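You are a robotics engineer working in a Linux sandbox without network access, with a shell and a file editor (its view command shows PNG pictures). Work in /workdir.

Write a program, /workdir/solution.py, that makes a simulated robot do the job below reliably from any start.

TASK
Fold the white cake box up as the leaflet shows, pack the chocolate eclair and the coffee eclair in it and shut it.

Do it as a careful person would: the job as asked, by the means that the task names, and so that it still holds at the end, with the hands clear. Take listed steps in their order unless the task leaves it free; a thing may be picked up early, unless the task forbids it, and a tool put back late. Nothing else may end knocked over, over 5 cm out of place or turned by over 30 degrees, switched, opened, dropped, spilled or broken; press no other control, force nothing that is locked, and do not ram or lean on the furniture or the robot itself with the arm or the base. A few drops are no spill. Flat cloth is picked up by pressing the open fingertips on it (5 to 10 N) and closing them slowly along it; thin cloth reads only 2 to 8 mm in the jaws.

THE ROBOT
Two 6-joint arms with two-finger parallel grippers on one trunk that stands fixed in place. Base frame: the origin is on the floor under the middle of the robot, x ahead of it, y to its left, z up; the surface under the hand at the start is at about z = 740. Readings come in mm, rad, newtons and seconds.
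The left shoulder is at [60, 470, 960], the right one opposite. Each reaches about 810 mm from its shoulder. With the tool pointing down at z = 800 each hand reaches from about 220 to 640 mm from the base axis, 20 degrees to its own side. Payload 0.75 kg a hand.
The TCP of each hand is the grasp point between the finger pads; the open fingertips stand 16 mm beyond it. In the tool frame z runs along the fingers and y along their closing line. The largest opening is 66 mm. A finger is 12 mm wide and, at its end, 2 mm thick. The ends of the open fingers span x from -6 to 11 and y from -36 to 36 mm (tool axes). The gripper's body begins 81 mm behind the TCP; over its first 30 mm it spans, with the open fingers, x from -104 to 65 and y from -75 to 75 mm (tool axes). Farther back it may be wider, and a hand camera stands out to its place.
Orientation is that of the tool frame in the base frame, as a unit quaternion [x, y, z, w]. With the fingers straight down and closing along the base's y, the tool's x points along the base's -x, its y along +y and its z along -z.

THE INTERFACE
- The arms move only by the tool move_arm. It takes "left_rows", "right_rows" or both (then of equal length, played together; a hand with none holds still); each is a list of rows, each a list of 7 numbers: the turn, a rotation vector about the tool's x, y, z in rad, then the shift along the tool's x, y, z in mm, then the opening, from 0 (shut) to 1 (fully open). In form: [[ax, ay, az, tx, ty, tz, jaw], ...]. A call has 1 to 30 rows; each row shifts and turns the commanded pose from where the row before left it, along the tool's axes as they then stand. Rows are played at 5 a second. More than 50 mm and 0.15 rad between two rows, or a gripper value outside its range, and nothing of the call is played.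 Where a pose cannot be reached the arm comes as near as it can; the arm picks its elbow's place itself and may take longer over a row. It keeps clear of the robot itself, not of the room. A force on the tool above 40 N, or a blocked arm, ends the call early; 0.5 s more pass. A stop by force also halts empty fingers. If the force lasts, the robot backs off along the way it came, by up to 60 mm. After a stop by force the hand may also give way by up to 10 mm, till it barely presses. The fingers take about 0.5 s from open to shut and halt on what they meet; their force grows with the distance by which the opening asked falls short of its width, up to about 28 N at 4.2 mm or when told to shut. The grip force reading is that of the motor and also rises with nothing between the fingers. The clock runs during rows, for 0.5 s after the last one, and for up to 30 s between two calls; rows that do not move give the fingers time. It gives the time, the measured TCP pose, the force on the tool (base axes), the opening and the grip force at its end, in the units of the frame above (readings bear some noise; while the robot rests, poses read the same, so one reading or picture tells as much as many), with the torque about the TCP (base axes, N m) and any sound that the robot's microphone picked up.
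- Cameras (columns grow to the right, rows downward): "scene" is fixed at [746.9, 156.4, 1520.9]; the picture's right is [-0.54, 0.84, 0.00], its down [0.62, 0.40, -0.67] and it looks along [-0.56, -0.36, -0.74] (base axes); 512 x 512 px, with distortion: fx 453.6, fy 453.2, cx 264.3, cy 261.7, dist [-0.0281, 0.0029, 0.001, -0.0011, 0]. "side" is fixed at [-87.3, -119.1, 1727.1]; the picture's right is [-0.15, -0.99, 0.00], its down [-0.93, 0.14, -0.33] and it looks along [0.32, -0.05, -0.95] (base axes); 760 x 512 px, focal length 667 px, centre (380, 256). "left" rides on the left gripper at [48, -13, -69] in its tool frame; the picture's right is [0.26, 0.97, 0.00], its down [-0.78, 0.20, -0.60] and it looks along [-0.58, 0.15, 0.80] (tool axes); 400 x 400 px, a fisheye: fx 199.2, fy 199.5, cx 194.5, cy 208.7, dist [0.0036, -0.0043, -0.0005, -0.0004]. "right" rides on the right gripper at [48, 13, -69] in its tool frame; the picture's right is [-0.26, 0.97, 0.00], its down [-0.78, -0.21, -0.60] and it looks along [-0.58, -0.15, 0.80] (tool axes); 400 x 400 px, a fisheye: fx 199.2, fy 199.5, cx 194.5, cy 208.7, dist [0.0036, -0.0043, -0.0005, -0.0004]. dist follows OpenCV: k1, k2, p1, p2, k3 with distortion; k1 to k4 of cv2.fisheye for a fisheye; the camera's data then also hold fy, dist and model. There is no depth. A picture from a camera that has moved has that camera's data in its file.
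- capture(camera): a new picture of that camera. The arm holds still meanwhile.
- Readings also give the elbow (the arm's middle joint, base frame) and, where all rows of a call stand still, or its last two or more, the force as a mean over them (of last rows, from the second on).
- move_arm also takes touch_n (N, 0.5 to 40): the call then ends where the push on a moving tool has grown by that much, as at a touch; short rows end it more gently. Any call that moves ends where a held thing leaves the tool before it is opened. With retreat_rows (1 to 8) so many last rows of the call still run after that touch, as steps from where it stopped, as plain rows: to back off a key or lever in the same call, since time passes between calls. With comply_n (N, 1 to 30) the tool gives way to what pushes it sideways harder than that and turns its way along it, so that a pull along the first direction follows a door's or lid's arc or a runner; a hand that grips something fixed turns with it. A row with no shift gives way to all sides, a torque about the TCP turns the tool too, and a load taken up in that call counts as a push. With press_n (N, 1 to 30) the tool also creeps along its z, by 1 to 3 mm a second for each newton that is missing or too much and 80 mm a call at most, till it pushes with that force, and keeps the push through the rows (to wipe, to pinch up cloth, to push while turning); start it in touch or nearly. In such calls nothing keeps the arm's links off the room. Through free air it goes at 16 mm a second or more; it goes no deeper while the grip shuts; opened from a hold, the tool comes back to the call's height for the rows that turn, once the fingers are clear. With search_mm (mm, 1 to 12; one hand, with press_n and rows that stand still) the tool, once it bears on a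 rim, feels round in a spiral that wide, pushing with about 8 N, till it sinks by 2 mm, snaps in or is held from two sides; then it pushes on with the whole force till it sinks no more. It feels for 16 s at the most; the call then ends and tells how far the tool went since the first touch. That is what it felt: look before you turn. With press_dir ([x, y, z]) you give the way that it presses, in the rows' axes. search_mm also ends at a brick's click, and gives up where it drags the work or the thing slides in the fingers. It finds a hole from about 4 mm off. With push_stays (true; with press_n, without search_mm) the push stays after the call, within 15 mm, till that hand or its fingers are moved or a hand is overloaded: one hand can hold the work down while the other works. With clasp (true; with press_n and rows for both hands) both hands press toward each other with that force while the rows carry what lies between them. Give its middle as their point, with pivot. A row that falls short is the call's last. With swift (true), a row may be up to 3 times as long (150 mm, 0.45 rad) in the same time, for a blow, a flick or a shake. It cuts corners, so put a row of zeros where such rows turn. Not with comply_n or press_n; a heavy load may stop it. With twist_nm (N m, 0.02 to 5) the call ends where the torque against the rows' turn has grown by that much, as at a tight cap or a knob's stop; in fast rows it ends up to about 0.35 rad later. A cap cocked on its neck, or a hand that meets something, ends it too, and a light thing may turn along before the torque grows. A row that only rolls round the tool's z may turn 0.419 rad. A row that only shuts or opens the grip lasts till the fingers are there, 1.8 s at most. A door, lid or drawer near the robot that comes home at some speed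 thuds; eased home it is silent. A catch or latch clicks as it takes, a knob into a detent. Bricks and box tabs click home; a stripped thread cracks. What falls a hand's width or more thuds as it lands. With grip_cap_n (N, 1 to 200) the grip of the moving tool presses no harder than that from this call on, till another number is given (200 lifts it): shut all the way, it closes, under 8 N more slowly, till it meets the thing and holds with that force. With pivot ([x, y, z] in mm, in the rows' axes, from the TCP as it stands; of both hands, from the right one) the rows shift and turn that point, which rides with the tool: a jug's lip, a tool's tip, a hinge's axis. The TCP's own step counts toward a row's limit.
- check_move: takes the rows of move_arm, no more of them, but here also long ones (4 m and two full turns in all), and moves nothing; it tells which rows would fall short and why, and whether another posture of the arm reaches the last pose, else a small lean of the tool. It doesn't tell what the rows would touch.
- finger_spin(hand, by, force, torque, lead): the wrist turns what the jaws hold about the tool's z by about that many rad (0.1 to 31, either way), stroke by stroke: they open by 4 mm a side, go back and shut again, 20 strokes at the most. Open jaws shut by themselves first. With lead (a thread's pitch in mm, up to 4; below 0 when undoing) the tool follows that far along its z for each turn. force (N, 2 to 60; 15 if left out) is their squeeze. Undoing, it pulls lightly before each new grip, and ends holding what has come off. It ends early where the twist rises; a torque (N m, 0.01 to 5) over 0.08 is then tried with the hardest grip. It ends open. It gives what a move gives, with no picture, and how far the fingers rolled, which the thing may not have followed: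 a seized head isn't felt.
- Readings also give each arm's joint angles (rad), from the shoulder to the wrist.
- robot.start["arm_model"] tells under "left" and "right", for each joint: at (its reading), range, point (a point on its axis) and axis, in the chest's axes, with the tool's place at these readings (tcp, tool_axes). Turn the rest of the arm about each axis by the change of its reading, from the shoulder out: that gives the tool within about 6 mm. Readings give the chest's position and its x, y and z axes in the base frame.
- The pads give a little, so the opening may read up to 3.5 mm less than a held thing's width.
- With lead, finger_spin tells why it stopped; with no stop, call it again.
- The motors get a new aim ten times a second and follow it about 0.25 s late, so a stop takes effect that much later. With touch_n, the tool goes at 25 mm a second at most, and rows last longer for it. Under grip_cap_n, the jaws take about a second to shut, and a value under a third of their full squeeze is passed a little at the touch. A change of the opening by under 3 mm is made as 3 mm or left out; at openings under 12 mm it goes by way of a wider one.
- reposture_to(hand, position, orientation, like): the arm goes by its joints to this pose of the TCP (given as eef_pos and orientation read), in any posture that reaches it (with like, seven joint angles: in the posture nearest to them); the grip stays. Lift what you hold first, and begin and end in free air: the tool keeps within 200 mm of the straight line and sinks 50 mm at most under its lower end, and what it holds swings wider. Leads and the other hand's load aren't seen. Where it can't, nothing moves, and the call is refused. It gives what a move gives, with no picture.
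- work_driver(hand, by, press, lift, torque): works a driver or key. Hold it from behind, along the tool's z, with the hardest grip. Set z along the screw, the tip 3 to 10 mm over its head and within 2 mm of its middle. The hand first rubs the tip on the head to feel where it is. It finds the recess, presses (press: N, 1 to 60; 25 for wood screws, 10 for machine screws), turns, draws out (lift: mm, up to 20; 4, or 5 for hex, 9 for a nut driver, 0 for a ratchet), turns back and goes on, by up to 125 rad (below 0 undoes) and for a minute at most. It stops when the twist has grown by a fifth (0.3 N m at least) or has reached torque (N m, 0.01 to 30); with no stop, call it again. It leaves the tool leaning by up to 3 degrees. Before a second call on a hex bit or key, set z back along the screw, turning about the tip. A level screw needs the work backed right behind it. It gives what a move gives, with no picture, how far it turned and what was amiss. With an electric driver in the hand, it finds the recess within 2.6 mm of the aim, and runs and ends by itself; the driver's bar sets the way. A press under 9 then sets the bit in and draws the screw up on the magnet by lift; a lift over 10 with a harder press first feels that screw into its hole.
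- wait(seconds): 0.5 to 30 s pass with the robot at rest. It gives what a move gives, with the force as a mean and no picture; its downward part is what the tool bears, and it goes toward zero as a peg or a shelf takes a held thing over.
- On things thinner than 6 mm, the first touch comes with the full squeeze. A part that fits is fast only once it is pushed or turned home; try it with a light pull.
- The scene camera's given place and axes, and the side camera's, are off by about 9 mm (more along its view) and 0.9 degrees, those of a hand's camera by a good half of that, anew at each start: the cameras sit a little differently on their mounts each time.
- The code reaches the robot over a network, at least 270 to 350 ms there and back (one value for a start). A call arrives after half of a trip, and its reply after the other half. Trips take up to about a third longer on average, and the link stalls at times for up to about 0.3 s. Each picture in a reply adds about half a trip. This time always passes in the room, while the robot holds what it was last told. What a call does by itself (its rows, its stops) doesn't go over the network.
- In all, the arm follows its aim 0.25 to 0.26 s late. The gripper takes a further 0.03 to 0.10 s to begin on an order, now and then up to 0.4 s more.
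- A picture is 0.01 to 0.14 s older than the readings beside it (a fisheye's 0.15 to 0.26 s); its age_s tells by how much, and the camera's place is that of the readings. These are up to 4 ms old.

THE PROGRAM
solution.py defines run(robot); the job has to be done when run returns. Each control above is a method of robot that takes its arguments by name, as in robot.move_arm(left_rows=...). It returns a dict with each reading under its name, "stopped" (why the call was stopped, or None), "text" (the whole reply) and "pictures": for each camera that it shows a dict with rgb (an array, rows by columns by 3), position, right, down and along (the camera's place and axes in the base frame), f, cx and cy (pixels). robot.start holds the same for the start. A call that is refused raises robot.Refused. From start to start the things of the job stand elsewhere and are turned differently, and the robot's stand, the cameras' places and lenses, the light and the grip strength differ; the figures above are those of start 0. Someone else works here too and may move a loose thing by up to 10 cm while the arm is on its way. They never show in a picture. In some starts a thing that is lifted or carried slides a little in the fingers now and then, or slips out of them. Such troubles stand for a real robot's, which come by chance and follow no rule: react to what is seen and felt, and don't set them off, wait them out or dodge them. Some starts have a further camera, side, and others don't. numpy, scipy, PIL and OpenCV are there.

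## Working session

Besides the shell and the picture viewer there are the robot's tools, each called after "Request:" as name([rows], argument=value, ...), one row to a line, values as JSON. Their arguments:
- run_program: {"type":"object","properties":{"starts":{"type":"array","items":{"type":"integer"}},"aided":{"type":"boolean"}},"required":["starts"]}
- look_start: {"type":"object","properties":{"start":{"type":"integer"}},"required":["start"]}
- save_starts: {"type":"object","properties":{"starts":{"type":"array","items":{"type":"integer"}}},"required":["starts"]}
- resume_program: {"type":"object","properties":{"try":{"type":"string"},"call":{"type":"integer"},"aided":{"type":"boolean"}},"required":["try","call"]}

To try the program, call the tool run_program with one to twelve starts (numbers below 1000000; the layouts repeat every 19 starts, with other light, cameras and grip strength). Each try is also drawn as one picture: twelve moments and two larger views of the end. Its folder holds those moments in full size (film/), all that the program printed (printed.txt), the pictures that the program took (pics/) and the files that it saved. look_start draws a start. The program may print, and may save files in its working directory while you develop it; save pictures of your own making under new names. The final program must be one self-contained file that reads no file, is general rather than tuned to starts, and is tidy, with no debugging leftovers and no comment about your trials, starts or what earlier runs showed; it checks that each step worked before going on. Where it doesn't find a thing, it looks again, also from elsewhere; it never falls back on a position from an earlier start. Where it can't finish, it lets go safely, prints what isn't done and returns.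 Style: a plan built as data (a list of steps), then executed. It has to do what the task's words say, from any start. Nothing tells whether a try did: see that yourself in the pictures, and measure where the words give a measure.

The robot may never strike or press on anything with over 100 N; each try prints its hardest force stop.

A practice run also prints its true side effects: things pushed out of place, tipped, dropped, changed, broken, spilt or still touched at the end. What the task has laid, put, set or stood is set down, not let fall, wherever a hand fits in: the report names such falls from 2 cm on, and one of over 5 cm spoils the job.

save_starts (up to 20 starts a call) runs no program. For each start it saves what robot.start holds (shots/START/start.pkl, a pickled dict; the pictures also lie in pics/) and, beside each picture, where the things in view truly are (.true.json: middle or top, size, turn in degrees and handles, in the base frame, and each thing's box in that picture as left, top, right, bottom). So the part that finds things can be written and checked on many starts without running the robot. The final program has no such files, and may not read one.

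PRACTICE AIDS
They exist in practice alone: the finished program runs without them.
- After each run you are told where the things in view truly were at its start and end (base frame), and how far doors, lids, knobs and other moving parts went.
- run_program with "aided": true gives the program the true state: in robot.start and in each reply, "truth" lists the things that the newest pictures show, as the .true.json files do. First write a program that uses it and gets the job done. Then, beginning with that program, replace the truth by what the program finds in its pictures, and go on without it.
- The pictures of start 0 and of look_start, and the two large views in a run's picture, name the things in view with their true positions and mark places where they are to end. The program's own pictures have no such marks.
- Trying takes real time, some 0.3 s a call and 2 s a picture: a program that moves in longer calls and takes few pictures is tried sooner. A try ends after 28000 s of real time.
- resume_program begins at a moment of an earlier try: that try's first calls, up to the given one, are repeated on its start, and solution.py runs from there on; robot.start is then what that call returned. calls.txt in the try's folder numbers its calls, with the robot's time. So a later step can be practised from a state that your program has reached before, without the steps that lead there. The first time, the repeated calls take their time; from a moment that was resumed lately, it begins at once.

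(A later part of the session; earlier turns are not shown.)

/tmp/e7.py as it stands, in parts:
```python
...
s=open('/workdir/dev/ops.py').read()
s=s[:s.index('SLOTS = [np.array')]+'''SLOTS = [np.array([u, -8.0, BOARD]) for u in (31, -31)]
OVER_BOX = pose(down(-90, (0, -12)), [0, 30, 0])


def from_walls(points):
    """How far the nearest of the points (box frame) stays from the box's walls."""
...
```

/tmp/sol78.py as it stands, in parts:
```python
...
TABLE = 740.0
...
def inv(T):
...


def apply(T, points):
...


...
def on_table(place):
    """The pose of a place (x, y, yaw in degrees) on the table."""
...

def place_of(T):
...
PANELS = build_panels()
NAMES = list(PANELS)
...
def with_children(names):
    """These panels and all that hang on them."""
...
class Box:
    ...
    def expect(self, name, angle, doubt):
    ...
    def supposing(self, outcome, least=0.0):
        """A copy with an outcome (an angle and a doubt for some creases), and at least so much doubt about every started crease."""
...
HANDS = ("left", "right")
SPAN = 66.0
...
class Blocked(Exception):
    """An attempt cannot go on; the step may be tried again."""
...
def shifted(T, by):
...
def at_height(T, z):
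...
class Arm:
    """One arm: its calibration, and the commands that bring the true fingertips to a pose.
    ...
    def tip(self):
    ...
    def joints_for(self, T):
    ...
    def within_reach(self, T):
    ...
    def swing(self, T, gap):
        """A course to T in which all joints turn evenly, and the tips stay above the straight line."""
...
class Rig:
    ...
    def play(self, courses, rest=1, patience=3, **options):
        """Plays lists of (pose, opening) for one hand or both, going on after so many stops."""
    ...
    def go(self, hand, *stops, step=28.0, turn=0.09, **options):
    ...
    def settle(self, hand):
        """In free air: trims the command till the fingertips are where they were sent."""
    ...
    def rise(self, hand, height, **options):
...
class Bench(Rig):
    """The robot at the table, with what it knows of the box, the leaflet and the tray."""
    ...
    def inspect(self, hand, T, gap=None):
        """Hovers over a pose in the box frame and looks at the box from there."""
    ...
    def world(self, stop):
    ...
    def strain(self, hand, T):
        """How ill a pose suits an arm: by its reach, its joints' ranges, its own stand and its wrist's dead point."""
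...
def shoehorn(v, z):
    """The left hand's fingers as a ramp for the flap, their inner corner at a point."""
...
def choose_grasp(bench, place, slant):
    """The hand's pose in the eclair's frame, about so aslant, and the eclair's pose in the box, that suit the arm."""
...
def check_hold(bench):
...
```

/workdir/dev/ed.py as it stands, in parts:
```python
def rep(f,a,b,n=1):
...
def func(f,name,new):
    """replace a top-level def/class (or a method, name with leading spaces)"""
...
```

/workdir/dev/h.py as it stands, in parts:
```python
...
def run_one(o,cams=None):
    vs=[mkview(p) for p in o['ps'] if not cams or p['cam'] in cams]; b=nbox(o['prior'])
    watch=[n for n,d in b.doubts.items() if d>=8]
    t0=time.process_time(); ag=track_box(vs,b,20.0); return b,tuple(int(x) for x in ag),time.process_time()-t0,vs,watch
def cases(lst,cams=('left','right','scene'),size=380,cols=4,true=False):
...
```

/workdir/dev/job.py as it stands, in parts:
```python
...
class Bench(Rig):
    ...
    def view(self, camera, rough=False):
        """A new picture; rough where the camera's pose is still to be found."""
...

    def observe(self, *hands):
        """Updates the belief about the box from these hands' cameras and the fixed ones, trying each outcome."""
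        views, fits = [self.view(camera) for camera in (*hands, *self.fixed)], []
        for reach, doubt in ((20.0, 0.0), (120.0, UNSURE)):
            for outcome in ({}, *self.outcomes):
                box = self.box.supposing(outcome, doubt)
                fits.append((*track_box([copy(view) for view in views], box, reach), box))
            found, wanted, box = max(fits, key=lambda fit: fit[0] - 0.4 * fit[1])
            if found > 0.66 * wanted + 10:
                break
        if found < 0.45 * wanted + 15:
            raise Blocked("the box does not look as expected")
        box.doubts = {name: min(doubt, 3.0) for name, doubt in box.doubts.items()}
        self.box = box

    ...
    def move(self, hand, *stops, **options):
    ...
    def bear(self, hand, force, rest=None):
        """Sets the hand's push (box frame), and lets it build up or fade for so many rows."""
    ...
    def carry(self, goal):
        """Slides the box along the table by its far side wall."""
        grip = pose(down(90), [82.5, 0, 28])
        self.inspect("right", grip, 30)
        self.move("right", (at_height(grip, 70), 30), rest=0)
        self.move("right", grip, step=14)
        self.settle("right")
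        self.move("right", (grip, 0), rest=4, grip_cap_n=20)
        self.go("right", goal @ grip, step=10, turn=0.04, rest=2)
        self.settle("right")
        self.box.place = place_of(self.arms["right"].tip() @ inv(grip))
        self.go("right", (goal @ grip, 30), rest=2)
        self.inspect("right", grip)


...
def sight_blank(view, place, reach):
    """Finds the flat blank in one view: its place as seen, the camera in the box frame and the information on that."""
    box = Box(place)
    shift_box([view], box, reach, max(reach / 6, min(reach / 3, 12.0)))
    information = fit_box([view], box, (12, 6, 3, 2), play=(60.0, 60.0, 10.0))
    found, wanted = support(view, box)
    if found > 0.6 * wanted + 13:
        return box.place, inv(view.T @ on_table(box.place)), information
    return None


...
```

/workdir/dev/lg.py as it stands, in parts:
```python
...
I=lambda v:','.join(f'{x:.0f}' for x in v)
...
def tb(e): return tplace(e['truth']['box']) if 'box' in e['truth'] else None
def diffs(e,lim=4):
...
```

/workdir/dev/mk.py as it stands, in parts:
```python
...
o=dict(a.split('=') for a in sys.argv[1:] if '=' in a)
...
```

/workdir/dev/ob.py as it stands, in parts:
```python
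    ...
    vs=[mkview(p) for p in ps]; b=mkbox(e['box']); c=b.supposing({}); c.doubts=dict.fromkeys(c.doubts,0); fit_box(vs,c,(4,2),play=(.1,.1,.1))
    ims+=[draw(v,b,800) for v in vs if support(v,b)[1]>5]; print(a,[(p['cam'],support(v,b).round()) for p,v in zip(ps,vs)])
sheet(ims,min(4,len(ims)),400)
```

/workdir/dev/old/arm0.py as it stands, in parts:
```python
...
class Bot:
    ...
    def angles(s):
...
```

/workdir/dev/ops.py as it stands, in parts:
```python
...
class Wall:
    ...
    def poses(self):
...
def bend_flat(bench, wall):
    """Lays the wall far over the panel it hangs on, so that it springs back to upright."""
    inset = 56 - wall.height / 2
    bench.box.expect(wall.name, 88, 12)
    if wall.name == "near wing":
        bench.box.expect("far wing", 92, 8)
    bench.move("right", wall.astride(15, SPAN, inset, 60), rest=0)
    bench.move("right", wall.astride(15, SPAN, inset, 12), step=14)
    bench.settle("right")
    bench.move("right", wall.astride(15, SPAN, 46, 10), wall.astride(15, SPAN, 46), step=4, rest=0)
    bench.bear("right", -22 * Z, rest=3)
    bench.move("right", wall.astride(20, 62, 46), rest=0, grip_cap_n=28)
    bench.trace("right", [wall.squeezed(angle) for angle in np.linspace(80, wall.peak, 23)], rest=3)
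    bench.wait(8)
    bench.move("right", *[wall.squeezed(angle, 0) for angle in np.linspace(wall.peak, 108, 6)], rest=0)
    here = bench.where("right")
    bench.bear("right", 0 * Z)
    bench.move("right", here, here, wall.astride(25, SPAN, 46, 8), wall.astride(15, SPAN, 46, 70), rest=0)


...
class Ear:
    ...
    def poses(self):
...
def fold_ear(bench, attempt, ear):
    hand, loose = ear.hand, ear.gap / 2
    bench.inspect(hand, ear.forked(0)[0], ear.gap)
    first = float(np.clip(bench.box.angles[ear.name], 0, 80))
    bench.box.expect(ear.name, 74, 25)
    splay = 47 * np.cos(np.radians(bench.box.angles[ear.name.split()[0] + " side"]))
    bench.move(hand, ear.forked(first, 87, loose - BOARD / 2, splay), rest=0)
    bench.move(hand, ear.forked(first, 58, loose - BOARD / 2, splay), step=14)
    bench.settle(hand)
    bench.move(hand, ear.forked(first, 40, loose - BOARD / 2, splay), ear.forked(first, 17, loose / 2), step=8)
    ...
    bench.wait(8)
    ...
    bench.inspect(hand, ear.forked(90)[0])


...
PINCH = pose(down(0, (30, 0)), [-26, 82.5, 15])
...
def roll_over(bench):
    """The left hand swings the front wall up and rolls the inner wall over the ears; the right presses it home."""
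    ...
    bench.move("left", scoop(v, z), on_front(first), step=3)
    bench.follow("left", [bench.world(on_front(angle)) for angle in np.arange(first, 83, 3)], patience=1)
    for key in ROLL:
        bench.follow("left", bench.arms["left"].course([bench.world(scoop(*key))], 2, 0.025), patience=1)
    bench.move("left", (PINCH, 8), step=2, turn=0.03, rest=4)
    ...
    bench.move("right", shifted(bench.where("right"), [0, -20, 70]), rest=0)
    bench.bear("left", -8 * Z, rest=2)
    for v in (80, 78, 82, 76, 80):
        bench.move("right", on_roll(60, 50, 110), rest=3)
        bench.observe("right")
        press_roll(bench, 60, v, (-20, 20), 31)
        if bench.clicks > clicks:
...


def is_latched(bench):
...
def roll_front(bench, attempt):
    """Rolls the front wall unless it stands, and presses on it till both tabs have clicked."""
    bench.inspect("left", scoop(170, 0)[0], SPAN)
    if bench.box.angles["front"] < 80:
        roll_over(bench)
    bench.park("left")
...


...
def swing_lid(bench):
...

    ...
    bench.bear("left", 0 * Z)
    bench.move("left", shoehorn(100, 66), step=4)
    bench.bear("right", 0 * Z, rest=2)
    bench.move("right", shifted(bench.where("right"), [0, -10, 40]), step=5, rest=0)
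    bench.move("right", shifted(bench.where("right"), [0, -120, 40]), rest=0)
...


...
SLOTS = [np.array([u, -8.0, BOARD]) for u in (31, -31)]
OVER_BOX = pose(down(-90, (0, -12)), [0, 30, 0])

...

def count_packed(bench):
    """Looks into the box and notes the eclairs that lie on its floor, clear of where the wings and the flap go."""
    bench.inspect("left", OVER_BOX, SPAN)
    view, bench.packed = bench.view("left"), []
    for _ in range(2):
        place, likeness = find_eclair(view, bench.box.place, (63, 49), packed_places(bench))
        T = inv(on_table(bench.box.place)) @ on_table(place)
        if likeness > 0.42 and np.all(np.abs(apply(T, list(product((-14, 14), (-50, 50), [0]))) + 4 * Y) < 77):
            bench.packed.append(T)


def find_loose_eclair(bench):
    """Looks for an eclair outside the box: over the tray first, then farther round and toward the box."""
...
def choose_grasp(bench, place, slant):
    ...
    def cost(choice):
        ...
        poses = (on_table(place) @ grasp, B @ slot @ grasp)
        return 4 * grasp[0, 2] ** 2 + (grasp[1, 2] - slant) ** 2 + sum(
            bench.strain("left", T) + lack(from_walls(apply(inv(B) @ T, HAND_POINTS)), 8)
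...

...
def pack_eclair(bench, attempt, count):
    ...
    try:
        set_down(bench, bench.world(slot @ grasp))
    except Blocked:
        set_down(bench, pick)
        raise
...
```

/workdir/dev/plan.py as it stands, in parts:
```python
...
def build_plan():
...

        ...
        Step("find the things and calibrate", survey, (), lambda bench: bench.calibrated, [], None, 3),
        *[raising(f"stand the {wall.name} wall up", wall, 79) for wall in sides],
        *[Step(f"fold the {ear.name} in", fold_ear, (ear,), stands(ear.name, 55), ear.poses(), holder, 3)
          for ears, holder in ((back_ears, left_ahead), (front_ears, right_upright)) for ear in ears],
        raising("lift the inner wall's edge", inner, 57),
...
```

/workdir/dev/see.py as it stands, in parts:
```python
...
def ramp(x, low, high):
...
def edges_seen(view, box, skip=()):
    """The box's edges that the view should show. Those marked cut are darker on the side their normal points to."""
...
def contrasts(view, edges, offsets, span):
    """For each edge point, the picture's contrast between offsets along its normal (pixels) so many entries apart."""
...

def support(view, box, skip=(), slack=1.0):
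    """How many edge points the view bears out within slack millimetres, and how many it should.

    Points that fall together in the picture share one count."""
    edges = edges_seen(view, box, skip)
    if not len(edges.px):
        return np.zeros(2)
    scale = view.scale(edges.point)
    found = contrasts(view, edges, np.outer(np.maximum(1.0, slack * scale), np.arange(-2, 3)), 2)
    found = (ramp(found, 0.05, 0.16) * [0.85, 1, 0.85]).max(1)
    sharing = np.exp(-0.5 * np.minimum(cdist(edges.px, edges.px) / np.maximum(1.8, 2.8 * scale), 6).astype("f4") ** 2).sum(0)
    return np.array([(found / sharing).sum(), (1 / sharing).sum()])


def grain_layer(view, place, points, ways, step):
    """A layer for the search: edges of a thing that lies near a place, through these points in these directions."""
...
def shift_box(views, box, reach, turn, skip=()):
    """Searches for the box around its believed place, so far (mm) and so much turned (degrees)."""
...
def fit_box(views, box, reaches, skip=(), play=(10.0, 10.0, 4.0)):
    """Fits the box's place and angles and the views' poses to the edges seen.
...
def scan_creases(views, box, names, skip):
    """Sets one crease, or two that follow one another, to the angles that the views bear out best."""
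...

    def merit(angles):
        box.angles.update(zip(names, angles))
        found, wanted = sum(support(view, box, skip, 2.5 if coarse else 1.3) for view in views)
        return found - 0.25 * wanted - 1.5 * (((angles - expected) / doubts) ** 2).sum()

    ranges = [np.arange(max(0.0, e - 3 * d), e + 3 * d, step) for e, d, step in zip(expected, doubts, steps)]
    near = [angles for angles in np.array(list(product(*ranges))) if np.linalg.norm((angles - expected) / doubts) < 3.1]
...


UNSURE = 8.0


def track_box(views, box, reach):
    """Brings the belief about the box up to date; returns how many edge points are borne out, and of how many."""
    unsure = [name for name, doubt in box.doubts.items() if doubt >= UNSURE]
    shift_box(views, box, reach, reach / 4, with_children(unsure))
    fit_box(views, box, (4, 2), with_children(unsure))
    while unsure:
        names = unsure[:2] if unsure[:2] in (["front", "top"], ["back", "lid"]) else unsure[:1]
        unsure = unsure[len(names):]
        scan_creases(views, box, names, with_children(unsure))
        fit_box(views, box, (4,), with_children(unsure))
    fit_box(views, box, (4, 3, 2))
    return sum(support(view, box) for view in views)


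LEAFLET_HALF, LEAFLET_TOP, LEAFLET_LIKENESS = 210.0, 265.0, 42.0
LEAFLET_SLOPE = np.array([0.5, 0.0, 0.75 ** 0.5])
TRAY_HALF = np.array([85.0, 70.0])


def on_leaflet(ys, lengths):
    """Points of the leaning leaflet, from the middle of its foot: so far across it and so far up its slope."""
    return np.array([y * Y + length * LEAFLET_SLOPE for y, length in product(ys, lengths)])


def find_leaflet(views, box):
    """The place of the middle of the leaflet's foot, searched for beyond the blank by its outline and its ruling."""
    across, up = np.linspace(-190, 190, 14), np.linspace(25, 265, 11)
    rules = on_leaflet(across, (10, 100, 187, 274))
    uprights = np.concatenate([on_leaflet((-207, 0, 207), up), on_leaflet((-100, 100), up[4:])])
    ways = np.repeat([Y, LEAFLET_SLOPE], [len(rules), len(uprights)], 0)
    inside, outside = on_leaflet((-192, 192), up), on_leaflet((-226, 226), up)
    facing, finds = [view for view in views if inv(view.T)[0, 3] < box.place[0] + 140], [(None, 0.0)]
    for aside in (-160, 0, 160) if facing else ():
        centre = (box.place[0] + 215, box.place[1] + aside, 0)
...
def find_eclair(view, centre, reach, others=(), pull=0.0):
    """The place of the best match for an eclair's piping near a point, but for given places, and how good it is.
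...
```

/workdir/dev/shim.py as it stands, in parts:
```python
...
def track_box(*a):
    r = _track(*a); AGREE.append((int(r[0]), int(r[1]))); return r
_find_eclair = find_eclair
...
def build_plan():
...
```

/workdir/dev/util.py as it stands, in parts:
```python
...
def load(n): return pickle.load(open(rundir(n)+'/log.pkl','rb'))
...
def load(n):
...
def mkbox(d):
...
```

View /workdir/v/m.png

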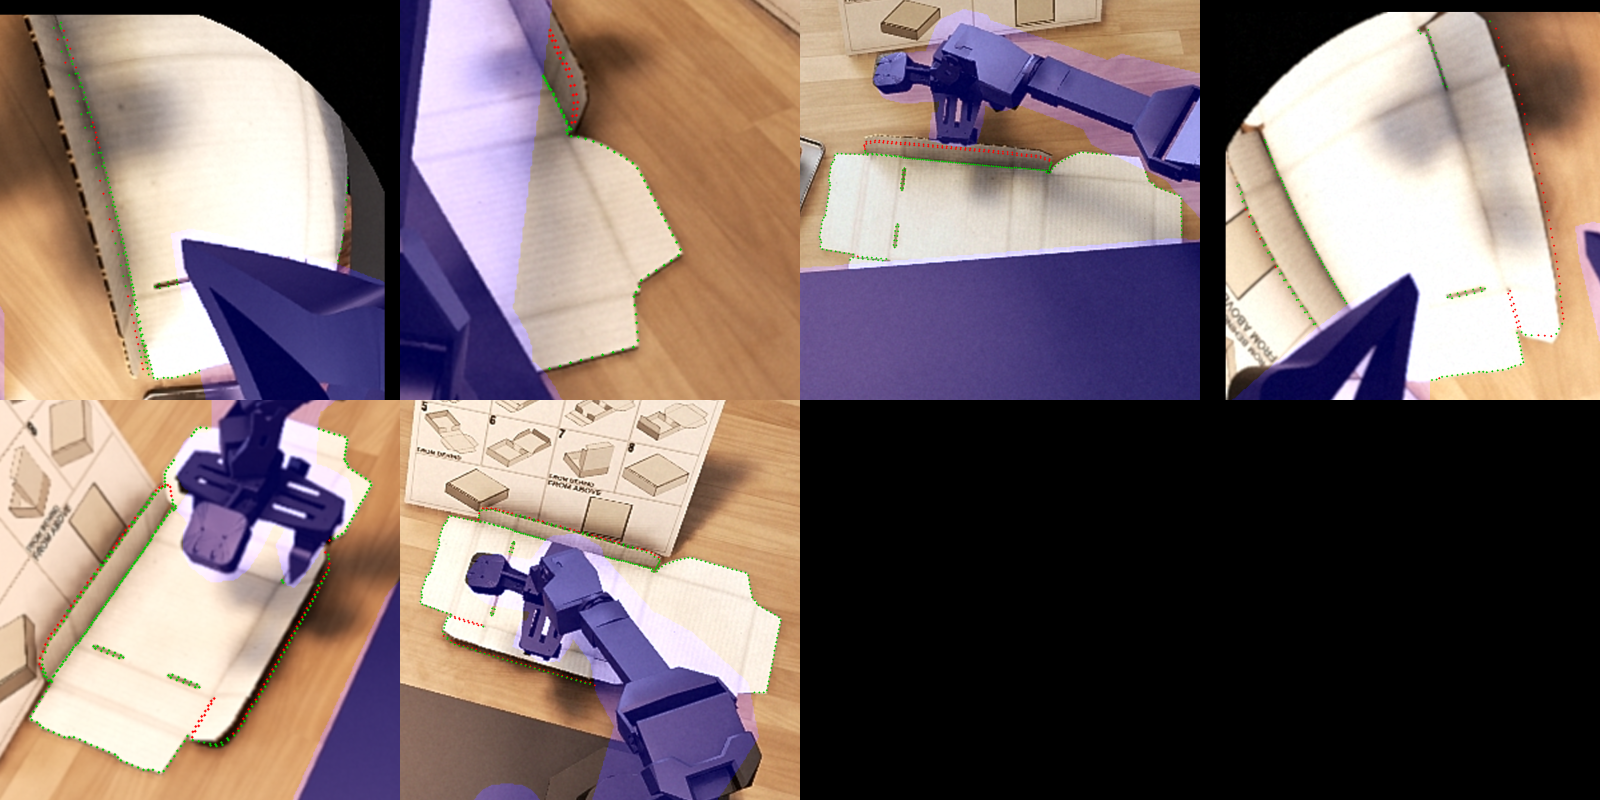

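```bash
cd /workdir/dev && grep -n "support(" job.py see.py calib.py ops.py shim.py h.py ev.py | cut -c1-150; cat > /tmp/e4.py <<'EOF'
exec(open('/workdir/dev/ed.py').read())
func('see','support','''
def support(view, box, skip=(), slack=1.0):
    """For each panel, how many of its edge points the view bears out within slack millimetres, and how many it should.

    Points that fall together in the picture share one count."""
    edges = edges_seen(view, box, skip)
    if not len(edges.px):
        return np.zeros((2, len(PANELS)))
    scale = view.scale(edges.point)
    found = contrasts(view, edges, np.outer(np.maximum(1.0, slack * scale), np.arange(-2, 3)), 2)
    found = (ramp(found, 0.05, 0.16) * [0.85, 1, 0.85]).max(1)
    near = np.minimum(cdist(edges.px, edges.px) / np.maximum(1.8, 2.8 * scale), 6).astype("f4")
    share = 1 / np.exp(-0.5 * near ** 2).sum(0)
    return np.array([np.bincount(edges.panel, counts, len(PANELS)) for counts in (found * share, share)])
''')
rep('see','''sum(support(view, box, skip, 2.5 if coarse else 1.3) for view in views)''','''sum(support(view, box, skip, 2.5 if coarse else 1.3).sum(1) for view in views)''')
rep('see','''    ranges = [np.arange(max(0.0, e - 3 * d), e + 3 * d, step) for e, d, step in zip(expected, doubts, steps)]''','''    least = -24.0 if "ear" in names[0].split() else 0.0
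    ranges = [np.arange(max(least, e - 3 * d), e + 3 * d, step) for e, d, step in zip(expected, doubts, steps)]''')
func('see','track_box','''
def track_box(views, box, reach):
    """Fits a belief about the box to the views."""
    views, before = [copy(view) for view in views], box.place
    unsure = [name for name, doubt in box.doubts.items() if doubt >= UNSURE]
    for _ in range(2):
        shift_box(views, box, reach, reach / 4, with_children(unsure))
        fit_box(views, box, (4, 2), with_children(unsure))
        if np.linalg.norm(box.place - before) < reach / 2:
            break
    while unsure:
        names = unsure[:2] if unsure[:2] in (["front", "top"], ["back", "lid"]) else unsure[:1]
        unsure = unsure[len(names):]
        scan_creases(views, box, names, with_children(unsure))
        fit_box(views, box, (4,), with_children(unsure))
    fit_box(views, box, (4, 3, 2))
    box.doubts = {name: min(doubt, 3.0) for name, doubt in box.doubts.items()}
    return Fit(box, *sum(support(view, box) for view in views))


def recognise_box(views, box, outcomes):
    """The best fit to the views from a belief or one of the outcomes. A panel that they belie is looked for afresh."""
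    fits = []
    for reach, doubt in ((20.0, 0.0), (120.0, UNSURE)):
        fits += [track_box(views, box.supposing(outcome, doubt), reach) for outcome in ({}, *outcomes)]
        best = max(fits, key=Fit.merit)
        if best.found.sum() > 0.66 * best.wanted.sum() + 10:
            break
    for number, name in enumerate(NAMES):
        if name in box.angles and name != "top" and best.found[number] < 0.4 * best.wanted[number] - 3:
            best = max(best, track_box(views, best.box.supposing({name: (45, 28)}), 20.0), key=Fit.merit)
    return best
''')
rep('see','''UNSURE = 8.0
''','''UNSURE = 8.0


class Fit(namedtuple("Fit", "box found wanted")):
    """A belief about the box, with its panels' support."""

    def merit(self):
        return (self.found - 0.4 * self.wanted).sum()
''')
func('job','    observe','''
    def observe(self, *hands):
        """Updates the belief about the box from these hands' cameras and the fixed ones."""
        fit = recognise_box([self.view(camera) for camera in (*hands, *self.fixed)], self.box, self.outcomes)
        if fit.found.sum() < 0.45 * fit.wanted.sum() + 15:
            raise Blocked("the box does not look as expected")
        self.box = fit.box
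''')
rep('job','''found, wanted = support(view, box)''','''found, wanted = support(view, box).sum(1)''')
rep('shim','''AGREE.append((int(r[0]), int(r[1])))''','''AGREE.append((int(r.found.sum()), int(r.wanted.sum())))''')
rep('h','''ag=track_box(vs,b,20.0); return b,tuple(int(x) for x in ag)''','''f=recognise_box(vs,b,[s for s in build_plan()][o['step']].outcomes); b=f.box; ag=(f.found.sum(),f.wanted.sum()); return b,tuple(int(x) for x in ag)''')
rep('ob','''support(v,b)[1]>5''','''support(v,b)[1].sum()>5''')
rep('ob','''support(v,b).round()''','''support(v,b).sum(1).round()''')
# ears: measured after the side was laid over, and a missed ear is an outcome
rep('ops','''    if wall.name == "near wing":
        bench.box.expect("far wing", 92, 8)
''','''    for ear in sorted(with_children([wall.name]) - {wall.name}):
        bench.box.expect(ear, -2, 8)
    if wall.name == "near wing":
        bench.box.expect("far wing", 92, 8)
''')
rep('ops','''np.clip(bench.box.angles[ear.name], 0, 80)''','''np.clip(bench.box.angles[ear.name], -20, 80)''')
rep('plan','''ear.poses(), holder, 3)
''','''ear.poses(), holder, 4,
               [{ear.name: (0, 8)}])
''')
rep('plan','''wall, 79)''','''wall, 76)''')
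# roll
rep('ops','''np.arange(first, 83, 3)], patience=1)''','''np.arange(first, 83, 3)], patience=2)''')
rep('ops','''2, 0.025), patience=1)''','''2, 0.025), patience=2)''')
rep('ops','''    bench.bear("left", -8 * Z, rest=2)
    for v in (80, 78, 82, 76, 80):
''','''    bench.bear("left", -8 * Z, rest=2)
    for v in (80, 78, 82, 76, 80):
        if bench.arms["left"].width < 11:
            bench.move("left", (PINCH, 0), grip_cap_n=11)
''')
rep('ops','''    if bench.box.angles["front"] < 80:
        roll_over(bench)''','''    if not is_latched(bench):
        roll_over(bench)''')
rep('ops','''"""Rolls the front wall unless it stands, and''','''"""Rolls the front wall unless it is latched, and''')
rep('job','''        self.move("right", (at_height(grip, 70), 30), rest=0)
''','''        self.move("right", (shifted(grip, [30 * np.cos(np.radians(self.box.angles["far side"])), 0, 42]), 34), rest=0)
''')
EOF
python /tmp/e4.py && python mk.py && ls /workdir/ds | tr '\n' ' ' && time python ev.py a keys=78.133,78.135,78.139,78.141 | cut -c1-2500
```

```text
job.py:235:    found, wanted = support(view, box)
see.py:173:def support(view, box, skip=(), slack=1.0):
see.py:268:        found, wanted = sum(support(view, box, skip, 2.5 if coarse else 1.3) for view in views)
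see.py:290:    return sum(support(view, box) for view in views)
70.12.pkl 70.2.pkl 70.5.pkl 70.7.pkl 71.0.pkl 71.1.pkl 71.10.pkl 71.11.pkl 71.12.pkl 71.13.pkl 71.3.pkl 71.4.pkl 71.5.pkl 71.6.pkl 71.8.pkl 71.9.pkl 72.4.pkl 73.4.pkl 74.4.pkl 77.120.pkl 77.121.pkl 77.122.pkl 77.123.pkl 77.124.pkl 77.125.pkl 77.126.pkl 77.127.pkl 77.128.pkl 77.129.pkl 77.130.pkl 77.131.pkl 78.132.pkl 78.133.pkl 78.134.pkl 78.135.pkl 78.136.pkl 78.137.pkl 78.138.pkl 78.139.pkl 78.140.pkl 78.141.pkl 78.142.pkl 78.143.pkl eclair.pk place [1.2 2.3 4.4 8.6] cpu 1.23 agree [67. 69. 71. 79.]
fs n24 m-0.3 p90=2.8 >6:0 | ns n27 m-0.3 p90=2.7 >6:2 | ffe n4 m0.6 p90=0.6 >6:0 | nfe n4 m0.9 p90=1.4 >6:0 | fbe n4 m-0.5 p90=0.8 >6:0 | nbe n5 m-0.6 p90=0.7 >6:0 | fw n25 m-1.2 p90=2.7 >6:0 | nw n22 m-0.6 p90=1.7 >6:0 | fr n5 m-2.6 p90=3.2 >6:0 | top n24 m-0.8 p90=3.3 >6:1 | bk n8 m0.6 p90=1.5 >6:0 | lid n8 m-0.7 p90=1.6 >6:0 | fl n13 m-0.6 p90=2.2 >6:0 | 
78.133 14 raise_wal e1 (353, 471) ns:20/33 ; 78.133 84 shut_lid e4 (267, 316) ; 78.135 13 raise_wal e2 (461, 544) ns:71/80 ; 78.135 21 recover e5 (445, 558) ; 78.135 74 recover e4 (308, 418) ; 78.135 76 recover e5 (310, 423) ; 78.139 6 raise_wal e9 (227, 309) ; 78.139 28 fold_ear e4 (298, 337) ; 78.139 41 lift_fron e3 (345, 414) top:54/60 ; 
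real	4m33.261s
user	7m48.885s
sys	0m0.959s
```

```bash
cd /workdir/dev && cat el.py | head -30; python el.py 78 | cut -c1-420
```

```text
# el.py RUN: survey errors and eclair finds
exec(open('/workdir/dev/h.py').read())
for d in sorted(glob.glob(f'/workdir/runs/{int(sys.argv[1]):03d}_*')):
    key=f"{int(sys.argv[1])}.{d.split('start')[1]}"; L=load(key)
    a=[e for e in L if e['kind']=='acted' and e['step']==0][-1]; tr=a['truth']; dB=on_table(a['box']['place'])@inv(on_table(tplace(tr['box'])))
    p=[e for e in L if e['kind']=='pic' and e['n']<=a['n']][-1]
    et=p['tray']-place_of(dB@on_table(tplace(tr['small baking tray'],0))); et[2]=(et[2]+90)%180-90
    lf=tr['cake box leaflet']; el=p['leaflet']-place_of(dB@on_table(tplace(lf,90))@pose(p=[-100,0,0]))
    print(key,f"{a['t']:.0f}s",list(p['fixed']),'box',a['box']['place']-tplace(tr['box']),'tray',et,'leaf',el); out=''
    for i,e in enumerate(L):
        if e['kind']=='eclair':
            p=[x for x in L[:i] if x['kind']=='pic'][-1]; fn=[s.split(':')[0] for s in p['stack'] if s.split(':')[0] not in('call','view','<listcomp>')][0]
            if fn=='count_packed' and e['found'][1]<.3: continue
            ts={n[:3]:place_of(dB@on_table(tplace(t,0))) for n,t in e['truth'].items() if 'eclair' in n}
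            n,t=min(ts.items(),key=lambda t:np.linalg.norm(t[1][:2]-e['found'][0][:2])); x=place_of(inv(on_table(t))@on_table(e['found'][0])); x[2]=(x[2]+90)%180-90
            out+=f" {e['n']}{fn[0]}{e['args'][1][0]} {e['found'][1]:.2f}"+(f"{n}({x[0]:.0f},{x[1]:.0f},{x[2]:.0f})" if np.hypot(*x[:2])<50 else '--')
        if e['kind'] in('blocked','acted') and out: print('  ',out,'|',e.get('why','')[:20]); out=''
78.132 125s ['scene'] box [-2.7  0.6  0.2] tray [ 0.8 -2.3  0.8] leaf [ 4.9  0.9 -1.5]
    877f126 0.72cof(4,-1,0) 880t35 0.82cof(4,-3,0) 882t9 0.79cof(4,-2,0) | the jaws hold no ecl
    905f126 0.77cof(2,-2,-1) 907t35 0.79cof(4,-3,-1) 909t9 0.80cof(3,-3,-1) 927c63 0.75cof(1,-0,1) | 
    929c63 0.72cof(1,-1,1) 931f126 0.69cho(3,-2,0) 933t35 0.50cho(4,-2,0) 935t9 0.18cho(-25,-12,-47) | the eclair is no lon
    948c63 0.74cof(-1,0,1) 950f126 0.40cho(5,-1,-2) 952f126 0.20-- 954f126 0.40cho(4,14,3) 956f126 0.83cho(2,-2,0) 959t35 0.46cho(4,-3,0) 963t9 0.65cho(3,-3,0) 981c63 0.78cof(1,-1,1) 981c63 0.76cho(0,-1,0) | 
78.133 107s ['scene', 'side'] box [-2.9  1.9 -0.6] tray [ 0.5 -3.1 -0. ] leaf [ 1.4  1.3 -1. ]
    1004f126 0.83cof(1,0,0) 1006t35 0.85cof(2,1,0) 1009t9 0.78cof(1,1,0) 1025c63 0.81cof(0,0,-0) | 
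    1027c63 0.80cof(0,0,-0) 1029f126 0.83cho(1,1,0) 1032t35 0.81cho(2,2,0) 1036t9 0.78cho(2,1,0) 1054c63 0.86cho(0,0,-1) 1054c63 0.79cof(-0,0,-0) | 
78.134 115s ['side', 'scene'] box [-5.9 -1.6 -0.1] tray [ 0.5 -1.9  0.4] leaf [ 1.7 -2.1  0.1]
    1079f126 0.81cof(1,1,1) 1081t35 0.77cof(0,-0,1) 1085t9 0.84cof(1,-1,1) 1104c63 0.70cof(-2,2,-0) | 
    1106c63 0.76cof(-1,1,-0) 1108f126 0.75cho(-0,0,1) 1110t35 0.52cho(-0,0,-2) 1114t9 0.59cho(0,1,1) 1132c63 0.76cof(1,1,-0) 1132c63 0.74cho(-0,2,-0) | 
78.135 120s ['side', 'scene'] box [-8.6  4.1  0.1] tray [-0.3 -1.5 -0.4] leaf [ 0.6  0.5 -0.4]
    953f126 0.87cof(0,1,-0) 955t35 0.82cof(1,-0,-0) 959t9 0.22cof(30,14,-35) | the eclair is no lon
    976f126 0.89cof(1,-0,-0) 978t35 0.82cof(1,2,-0) 982t9 0.75cof(1,2,-0) | the jaws hold no ecl
    1009f126 0.79cof(1,0,1) 1011t35 0.81cof(1,2,-1) 1015t9 0.71cof(0,3,-1) 1033c63 0.80cof(-1,-1,-0) | 
    1035c63 0.77cof(-1,0,-0) 1037f126 0.81cho(0,1,-0) 1040t35 0.46cho(0,2,-0) 1042t9 0.54cho(1,1,-0) 1059c63 0.86cho(-1,0,-1) 1059c63 0.81cof(-1,0,1) | 
78.136 118s ['scene'] box [-1.2  2.4 -0.2] tray [-5.5  0.8  1.9] leaf [ 0.4  2.1 -0.1]
    1096f126 0.81cof(3,-2,-0) 1098t35 0.72cof(4,-2,-0) 1101t9 0.71cof(3,-2,-0) 1119c63 0.84cof(1,-0,-0) | 
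    1121c63 0.83cof(1,-1,-0) 1123f126 0.80cho(2,-3,-1) 1125t35 0.45cho(2,-3,-4) 1129t9 0.44cho(2,-3,-4) 1147c63 0.85cof(0,-1,-0) 1147c63 0.80cho(-1,-1,-0) | 
78.137 118s ['scene'] box [-2.2 -3.2 -0.7] tray [-5.7 -0.3  2.7] leaf [-0.4 -2.3  1. ]
    1022f126 0.84cho(1,2,0) 1025t35 0.54cho(1,3,0) 1029t9 0.55cho(-0,2,0) 1046c63 0.82cho(0,0,-1) | 
    1048c63 0.82cho(0,0,-1) 1050f126 0.86cof(2,2,0) 1052t35 0.77cof(2,2,0) 1056t9 0.10-- | the eclair is no lon
    1069c63 0.80cho(1,-1,2) 1071f126 0.80cof(1,1,0) 1074t35 0.84cof(1,2,0) 1076t9 0.74cof(1,2,0) 1093c63 0.80cho(1,0,-1) 1093c63 0.79cof(1,0,1) | 
78.138 107s ['side', 'scene'] box [-3.  -0.7  0. ] tray [ 1.2 -1.6 -0.7] leaf [ 0.9 -0.9 -0.4]
    1041f126 0.82cho(-3,2,-2) 1044t35 0.72cho(-1,6,-2) 1048t9 0.75cho(-1,6,-2) 1065c63 0.78cho(-1,-1,-0) | 
    1067c63 0.79cho(-2,-1,-0) 1069f126 0.81cof(-1,2,-2) 1072t35 0.80cof(-0,6,-2) 1075t9 0.79cof(0,5,-2) 1096c63 0.82cof(-1,-1,-0) 1096c63 0.78cho(-1,-1,1) | 
78.139 115s ['scene', 'side'] box [-3.9 -0.4 -0.7] tray [-5.  -0.3  3.1] leaf [ 0.7 -0.2  0.1]
    993f126 0.87cho(-1,1,1) 995t35 0.57cho(-1,1,1) 999t9 0.78cho(-1,1,1) 1017c63 0.84cho(1,0,-0) | 
    1019c63 0.86cho(1,0,-0) 1021f126 0.80cof(-1,2,1) 1023t35 0.84cof(-0,3,1) 1025t9 0.73cof(-0,3,1) 1040c63 0.84cho(1,0,-0) 1040c63 0.80cof(2,-1,1) | 
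78.140 125s ['scene'] box [-0.  -0.4 -1.1] tray [-6.6 -2.9  2.1] leaf [-0.  -3.4  1.1]
    1065f126 0.85cho(4,-3,1) 1067t35 0.85cho(4,-3,1) 1070t9 0.89cho(5,-3,-1) 1086c63 0.85cho(2,2,1) | 
    1088c63 0.84cho(1,1,1) 1090f126 0.87cof(5,-2,1) 1092t35 0.86cof(5,-2,1) 1095t9 0.72cof(5,-2,1) 1113c63 0.82cho(0,2,1) 1113c63 0.77cof(-0,-0,1) | 
78.141 110s ['scene', 'side'] box [-6.2  0.4 -0.4] tray [ 1.3 -1.8  0.1] leaf [-0.4  0.8  0.1]
    994f126 0.83cof(2,0,1) 996t35 0.87cof(2,3,1) 999t9 0.78cof(2,3,1) 1016c63 0.78cof(1,-1,0) | 
    1018c63 0.79cof(1,-0,0) 1020f126 0.77cho(1,0,1) 1023t35 0.46cho(2,3,1) 1027t9 0.64cho(1,4,1) 1046c63 0.80cho(-1,-0,1) 1046c63 0.80cho(-1,-0,1) | 
    1073c63 0.83cho(1,-1,0) 1073c63 0.83cho(1,-1,0) 1075f126 0.23-- 1077f126 0.61cof(0,-0,1) 1080t35 0.81cof(0,2,1) 1084t9 0.74cof(1,1,1) 1103c63 0.83cho(1,-0,0) 1103c63 0.83cho(1,-0,0) | 
    1105c63 0.81cho(1,-1,0) 1105c63 0.81cho(1,-1,0) 1107f126 0.23-- 1109f126 0.53cof(1,-0,1) 1111f126 0.27-- 1113f126 0.22-- 1115f126 0.19-- 1117f126 0.77cho(0,-1,0) 1120t35 0.62cho(-0,2,0) 1122t9 0.69cho(1,2,0) 1141c63 0.83cof(1,-0,0) 1141c63 0.77cho(1,0,-1) | 
78.142 118s ['side', 'scene'] box [-2.1  2.1  0.9] tray [-1.5 -2.5  0.4] leaf [ 1.4 -4.2 -0.3]
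    1205f126 0.84cof(1,-1,-0) 1207t35 0.75cof(0,1,-0) 1211t9 0.77cof(0,1,-0) 1230c63 0.79cof(-0,0,-2) | 
    1232c63 0.76cof(-0,0,-2) 1234f126 0.73cho(1,1,-0) 1236t35 0.63cho(1,2,-0) 1238t9 0.66cho(0,3,-0) 1255c63 0.84cof(-1,-1,-1) 1255c63 0.80cho(-2,-2,1) | 
78.143 114s ['scene', 'side'] box [-2.9 -1.2 -0.6] tray [-2.8 -3.   2.6] leaf [0.9 0.2 0.3]
    925f126 0.81cho(-1,1,1) 927t35 0.60cho(-1,2,1) 931t9 0.72cho(-1,1,1) 950c63 0.84cho(0,-1,-0) | 
    952c63 0.87cho(0,0,-0) 954f126 0.81cof(-1,2,1) 956t35 0.87cof(-2,2,1) 958t9 0.83cof(-2,2,1) 976c63 0.86cho(-0,1,-0) 976c63 0.80cof(-0,-1,1) | 
```

```bash
cd /workdir/dev && cat > /tmp/a.py <<'EOF'
exec(open('/workdir/dev/lg.py').read().split("if __name__")[0])
L=load(sys.argv[1]); a,b=map(int,sys.argv[2:4]); dB=pickle.loads([e for e in L if e['kind']=='attempt'][-1]['state'])['mark']['dB']; last=None
for e in L:
    if a<=e['n']<=b and e['kind'] in('move','observe'):
        B=on_table(tb(e)); s=' '.join(f"{n[:3]} {I(apply(inv(B),t['centre']))}/{(t['yaw']-tb(e)[2]+90)%180-90:.0f}"+(f"t{t['tilt']}" if t.get('tilt') else '') for n,t in e['truth'].items() if 'eclair' in n)
        if e['kind']=='observe': print(e['n'],'OBS',I(e['box']['place']-place_of(dB@B)),diffs(e,3)); continue
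        A=Arm('left');A.__dict__.update(e['arms']['left']); fn=[x for x in e['stack'] if x.split(':')[0] not in('call','play','go','move','trace','bear','wait','travel','rise','follow','settle','anchor')][0]
        if s!=last or e['r'].get('stopped'): print(e['n'],fn,I((inv(dB@B)@A.tip())[:3,3]),f'w{A.width:.0f}',s,I(tb(e)),(e['r'].get('stopped') or '')[10:60],*re.findall('heard:.*',e['r'].get('text','')))
        last=s
EOF
cp /tmp/a.py pk.py; python pk.py 78.141 985 1142 | cut -c1-150; echo; python pk.py 78.132 868 928 | cut -c1-170
```

```text
985 park:1138 56,579,261 w66 cho 134,250,16/55 cof 91,187,16/55 347,-107,12 
991 OBS -1,0,-0 
1002 set_down:1877 94,186,77 w31 cho 134,250,16/55 cof 92,189,82/56 347,-107,12 
1003 set_down:1878 52,88,80 w31 cho 134,250,16/55 cof 51,91,85/17t36 347,-107,12 
1004 set_down:1878 -20,0,80 w31 cho 134,250,16/55 cof -20,1,87/-18t6 347,-107,12 
1005 set_down:1878 -31,-6,79 w31 cho 134,250,16/55 cof -30,-5,86/0t4 347,-107,12 
1006 set_down:1880 -32,-7,34 w31 cho 134,250,16/55 cof -31,-6,41/0t4 347,-107,12 
1007 set_down:1883 -33,-5,8 w31 cho 134,250,16/55 cof -32,-5,15/-2t3 347,-107,12 
1008 set_down:1884 -32,-7,8 w46 cho 134,250,16/55 cof -32,-5,15/-2 347,-107,12 
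1015 OBS -1,-0,-0 
1029 take_eclair:1864 139,247,11 w32 cho 134,249,16/56 cof -32,-5,15/-2 347,-107,12 
1030 set_down:1877 140,249,79 w32 cho 135,251,84/56t1 cof -32,-5,15/-2 347,-107,12 
1031 set_down:1878 110,122,80 w32 cho 108,125,85/30t47 cof -32,-5,15/-2 347,-107,12 
1032 set_down:1878 41,26,81 w32 cho 41,29,86/-6t12 cof -32,-4,15/-1 346,-131,8 
1033 set_down:1878 37,20,80 w32 cho 36,22,86/3t10 cof -32,-4,15/-1 346,-131,8 
1034 set_down:1880 38,17,37 w32 cho 37,20,42/3t10 cof -32,-4,15/-1 346,-131,8 
1035 set_down:1881 34,19,31 w32 cho 33,22,37/3t10 cof -32,-4,15/-1 346,-131,8 
1036 set_down:1881 33,18,31 w32 cho 32,22,36/2t10 cof -32,-4,15/-1 346,-131,8 
1037 set_down:1883 33,19,10 w32 cho 32,22,16/4t6 cof -32,-4,15/-1 346,-131,8 
1038 set_down:1884 33,19,9 w46 cho 32,22,15/4 cof -32,-4,15/-1 346,-131,8 
1045 OBS 0,-0,-0 
1052 OBS 1,0,0 
1057 carry:1240 16,604,260 w64 cho 33,23,15/4 cof -31,-4,15/-2 346,-131,8 
1058 carry:1241 -9,570,260 w64 cho 33,22,20/4t2 cof -32,-4,17/-2t2 347,-96,6 
1059 carry:1242 -9,570,260 w64 cho 33,22,19/4t2 cof -32,-4,17/-2t2 347,-96,6 
1060 carry:1244 -18,569,260 w64 cho 34,22,15/5 cof -31,-5,15/-1 346,-96,5 
1065 OBS 1,-1,1 
1072 OBS 0,-0,1 
1087 take_eclair:1863 -31,-4,7 w57 cho 34,22,15/5 cof -30,-4,15/-1 347,-98,5 
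1088 take_eclair:1864 -26,-3,6 w31 cho 33,22,15/4 cof -27,-4,15/-1 345,-98,6 
1089 set_down:1877 -30,-4,76 w31 cho 33,22,15/4 cof -29,-5,85/-1t1 345,-98,6 
1090 set_down:1878 -27,-8,80 w31 cho 33,22,15/4 cof -26,-8,88/-1 345,-98,6 
1091 set_down:1880 -28,-7,32 w31 cho 33,22,15/4 cof -27,-8,40/-1 345,-98,6 
1092 set_down:1881 -29,-6,31 w31 cho 33,22,15/4 cof -28,-7,40/-1t1 345,-98,6 
1093 set_down:1881 -30,-5,31 w31 cho 33,22,15/4 cof -29,-6,39/-1t1 345,-98,6 
1094 set_down:1883 -30,-5,9 w31 cho 33,22,15/4 cof -29,-6,18/-2t1 345,-98,6 
1095 set_down:1884 -31,-7,9 w46 cho 33,22,15/4 cof -29,-7,15/-2 345,-98,6 
1102 OBS -1,-0,-0 
1126 take_eclair:1864 31,19,9 w32 cho 29,21,15/4 cof -29,-7,15/-2 346,-98,6 
1127 set_down:1877 31,21,73 w32 cho 30,23,79/5 cof -29,-7,15/-1 346,-97,6 
1128 set_down:1878 28,-8,74 w32 cho 28,-6,81/0 cof -29,-7,15/-1 346,-97,6 
1129 set_down:1880 27,-7,30 w32 cho 26,-5,36/0 cof -29,-7,15/-1 346,-97,6 
1130 set_down:1881 27,-7,29 w32 cho 27,-5,35/0 cof -29,-7,15/-1 346,-97,6 
1131 set_down:1881 27,-10,30 w32 cho 26,-8,37/0 cof -29,-7,15/-1 346,-97,6 
1132 set_down:1883 28,-12,14 w32 cho 28,-10,20/0t1 cof -29,-7,15/-1 346,-97,6 
1133 set_down:1884 28,-12,14 w46 cho 28,-10,15/0 cof -29,-7,15/-1 346,-97,6 
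1140 OBS -0,0,0 

868 park:1138 -3,571,259 w66 cho 15,400,16/1 cof 90,401,16/1 342,-95,6 
874 OBS -2,1,0 
884 take_eclair:1864 91,402,10 w32 cho 15,400,16/1 cof 90,402,16/1 342,-95,6 
885 set_down:1877 92,401,80 w12 cho 15,400,16/1 cof 85,404,16/5 342,-95,6  row 7 (left hand): the held thing left the tool; 
897 OBS -6,0,1 fbe:88/92
902 OBS -2,1,0 
913 take_eclair:1864 87,404,9 w32 cho 15,400,16/1 cof 85,403,16/4 342,-95,6 
914 set_down:1877 87,404,80 w32 cho 15,400,16/1 cof 86,403,87/5 342,-95,6 
915 set_down:1878 -34,-6,84 w32 cho 15,400,16/1 cof -31,-7,91/2t1 342,-95,6 
916 set_down:1880 -33,-8,40 w32 cho 15,400,16/1 cof -31,-9,47/2t1 342,-95,6 
917 set_down:1881 -35,-7,33 w32 cho 15,400,16/1 cof -32,-8,40/1 342,-95,6 
918 set_down:1881 -33,-4,30 w32 cho 15,400,16/1 cof -31,-5,37/1 342,-95,6 
919 set_down:1883 -31,-5,11 w32 cho 15,400,16/1 cof -29,-6,19/0 342,-95,6 
920 set_down:1884 -31,-5,11 w46 cho 15,400,16/1 cof -30,-6,15/0 342,-95,6 
926 OBS -2,2,0 lid:16/13 fl:56/60
```

```bash
cd /workdir/dev && cat > /tmp/e5.py <<'EOF'
exec(open('/workdir/dev/ed.py').read())
rep('see','''((20.0, 0.0), (120.0, UNSURE))''','''((28.0, 0.0), (120.0, UNSURE))''')
func('ops','count_packed','''
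def count_packed(bench):
    """Looks into the box and notes the eclairs that lie on its floor, clear of where the wings and the flap go."""
    bench.inspect("left", OVER_BOX, SPAN)
    view, seen, bench.packed = bench.view("left"), [], []
    for _ in range(2):
        place, likeness = find_eclair(view, bench.box.place, (63, 49), seen)
        T = inv(on_table(bench.box.place)) @ on_table(place)
        seen.append(place)
        if likeness > 0.42 and np.all(np.abs(apply(T, ECLAIR_SOLE) + 4 * Y) < 77):
            bench.packed.append(T)
''')
rep('ops','''OVER_BOX = pose''','''ECLAIR_SOLE = np.array(list(product((-14, 14), (-50, 50), [0])), float)
OVER_BOX = pose''')
rep('ops','''        return 4 * grasp[0, 2] ** 2 + (grasp[1, 2] - slant) ** 2 + sum(''','''        a, b = map(bench.arms["left"].joints_for, poses)
        wrench = 0 if a is None or b is None else 0.25 * (a[3] - b[3]) ** 2
        return wrench + 4 * grasp[0, 2] ** 2 + (grasp[1, 2] - slant) ** 2 + sum(''')
func('ops','set_down','''
def set_down(bench, goal, grasp):
    """Carries the held eclair just over the box's walls, lowers it till the hand is at the goal and lets it go."""
    def over_walls(T):
        return arm.within_reach(shifted(T, Z * max(0.0, TABLE + 70 - apply(T @ inv(grasp), ECLAIR_SOLE)[:, 2].min())))

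    arm = bench.arms["left"]
    check_hold(bench)
    bench.rise("left", 80, step=10, rest=0)
    check_hold(bench)
    bench.play({"left": [(over_walls(T), 0) for T, _ in arm.swing(at_height(goal, TABLE + 80), 0)]}, rest=3)
    check_hold(bench)
    bench.go("left", shifted(goal, 24 * Z), step=10)
    bench.settle("left")
    check_hold(bench)
    bench.go("left", shifted(goal, Z), step=4, rest=2)
    bench.go("left", (arm.aim, 46), rest=4)
    bench.rise("left", 80, step=10, rest=0)
''')
rep('ops','''set_down(bench, bench.world(slot @ grasp))''','''set_down(bench, bench.world(slot @ grasp), grasp)''')
rep('ops','''set_down(bench, pick)''','''set_down(bench, pick, grasp)''')
rep('ops','''    bench.move("left", shoehorn(100, 66), step=4)
    bench.bear("right", 0 * Z, rest=2)
''','''    bench.move("left", shoehorn(100, 66), step=4, rest=0)
    bench.move("left", shoehorn(95, 82), shoehorn(60, 80), step=8, rest=0)
    bench.move("left", shoehorn(60, 54), step=3, rest=0)
    bench.bear("left", -4 * Z, rest=8)
    bench.bear("left", 0 * Z)
    bench.move("left", shoehorn(75, 85), step=6, rest=0)
    bench.bear("right", 0 * Z, rest=2)
''')
EOF
python /tmp/e5.py && python mk.py && cat > /tmp/a.py <<'EOF'
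exec(open('/workdir/dev/h.py').read())
# tilt of the eclair along the swing with the grasp that is chosen now
for d in sorted(glob.glob('/workdir/runs/07[78]_*')):
    L=pickle.load(open(d+'/log.pkl','rb')); out=''
    for i,e in enumerate(L):
        if e['kind']=='attempt' and e['step'] in (16,17) and e['attempt']==0:
            st=pickle.loads(e['state']); b=Bench.__new__(Bench); b.__dict__.update(st['d']); b.arms={h:Arm(h) for h in HANDS}
            for h in HANDS: b.arms[h].__dict__.update(st['arms'][h])
            b.box=mkbox(st['box']); f=[x for x in L[i:] if x['kind']=='eclair' and x['args'][1][0]==35]
            if not f: continue
            place=f[0]['args'][0]; g,s=choose_grasp(b,place,0); A=b.arms['left']; A.aim=at_height(on_table(place)@g,TABLE+80); G=at_height(b.world(s@g),TABLE+80); sw=A.swing(G,0)
            out+=f" | lean {np.degrees(np.arcsin(g[0,2])):.0f},{np.degrees(np.arcsin(g[1,2])):.0f} n{len(sw)} tilt {max(np.degrees(np.arccos(min(1,(T@inv(g))[2,2]))) for T,_ in sw):.0f} q5 {np.degrees(A.joints_for(A.aim)[4]):.0f} {np.degrees(A.joints_for(b.world(s@g))[4]):.0f} st {b.strain('left',b.world(s@g)):.1f}"
    print(d[-3:],out)
EOF
python /tmp/a.py
```

```text
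120  | lean -6,-18 n18 tilt 13 q5 73 55 st 0.0 | lean 6,-18 n18 tilt 13 q5 71 51 st 0.0
121  | lean 6,-18 n10 tilt 0 q5 32 51 st 0.0 | lean -6,18 n24 tilt 17 q5 85 51 st 0.0
122  | lean -6,-24 n31 tilt 47 q5 26 46 st 0.0
123  | lean 6,18 n22 tilt 14 q5 79 51 st 0.0 | lean -6,24 n22 tilt 22 q5 84 37 st 0.1
124  | lean -6,-18 n20 tilt 14 q5 82 55 st 0.0 | lean 6,-18 n20 tilt 16 q5 80 51 st 0.0
125  | lean -6,-18 n13 tilt 1 q5 42 56 st 0.0 | lean -6,18 n24 tilt 19 q5 80 51 st 0.0
126  | lean -6,18 n27 tilt 21 q5 64 51 st 0.0 | lean -6,18 n27 tilt 23 q5 68 51 st 0.0
127  | lean -6,18 n26 tilt 19 q5 80 52 st 0.0 | lean -6,18 n26 tilt 20 q5 85 51 st 0.0
128  | lean -6,-18 n18 tilt 13 q5 76 57 st 0.0 | lean 6,-18 n18 tilt 14 q5 73 53 st 0.0
129  | lean 6,24 n9 tilt 2 q5 54 44 st 0.0 | lean 6,-18 n25 tilt 23 q5 85 53 st 0.1
130  | lean -6,-18 n13 tilt 1 q5 54 55 st 0.0 | lean 6,-18 n13 tilt 2 q5 46 51 st 0.0
131  | lean 6,24 n30 tilt 46 q5 30 46 st 0.0 | lean 6,-24 n18 tilt 17 q5 96 41 st 0.0
132  | lean 6,18 n14 tilt 1 q5 46 54 st 0.0 | lean 6,-18 n28 tilt 22 q5 63 50 st 0.0
133  | lean -12,24 n27 tilt 26 q5 88 42 st 0.0 | lean 6,24 n27 tilt 22 q5 85 48 st 0.0
134  | lean -6,18 n23 tilt 17 q5 66 49 st 0.0 | lean -6,18 n23 tilt 19 q5 69 48 st 0.0
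135  | lean -6,18 n17 tilt 12 q5 90 49 st 0.0 | lean -6,18 n17 tilt 13 q5 86 48 st 0.0
136  | lean -6,-18 n9 tilt 1 q5 32 53 st 0.0 | lean -6,18 n24 tilt 19 q5 86 50 st 0.0
137  | lean 6,-18 n9 tilt 1 q5 57 51 st 0.0 | lean -6,-18 n9 tilt 1 q5 63 55 st 0.0
138  | lean -6,-24 n10 tilt 0 q5 35 51 st 0.0 | lean 6,-24 n34 tilt 49 q5 33 47 st 0.0
139  | lean -6,-18 n19 tilt 12 q5 75 54 st 0.0 | lean 6,-18 n19 tilt 15 q5 71 51 st 0.0
140  | lean -6,18 n24 tilt 19 q5 90 53 st 0.0 | lean -6,18 n24 tilt 17 q5 85 52 st 0.0
141  | lean -6,-18 n32 tilt 36 q5 35 57 st 0.1 | lean -6,24 n19 tilt 18 q5 95 42 st 0.0
142  | lean 6,18 n21 tilt 14 q5 79 52 st 0.0 | lean -6,24 n21 tilt 21 q5 84 39 st 0.0
143  | lean -6,-18 n19 tilt 13 q5 82 55 st 0.0 | lean 6,-18 n19 tilt 16 q5 80 52 st 0.0
```

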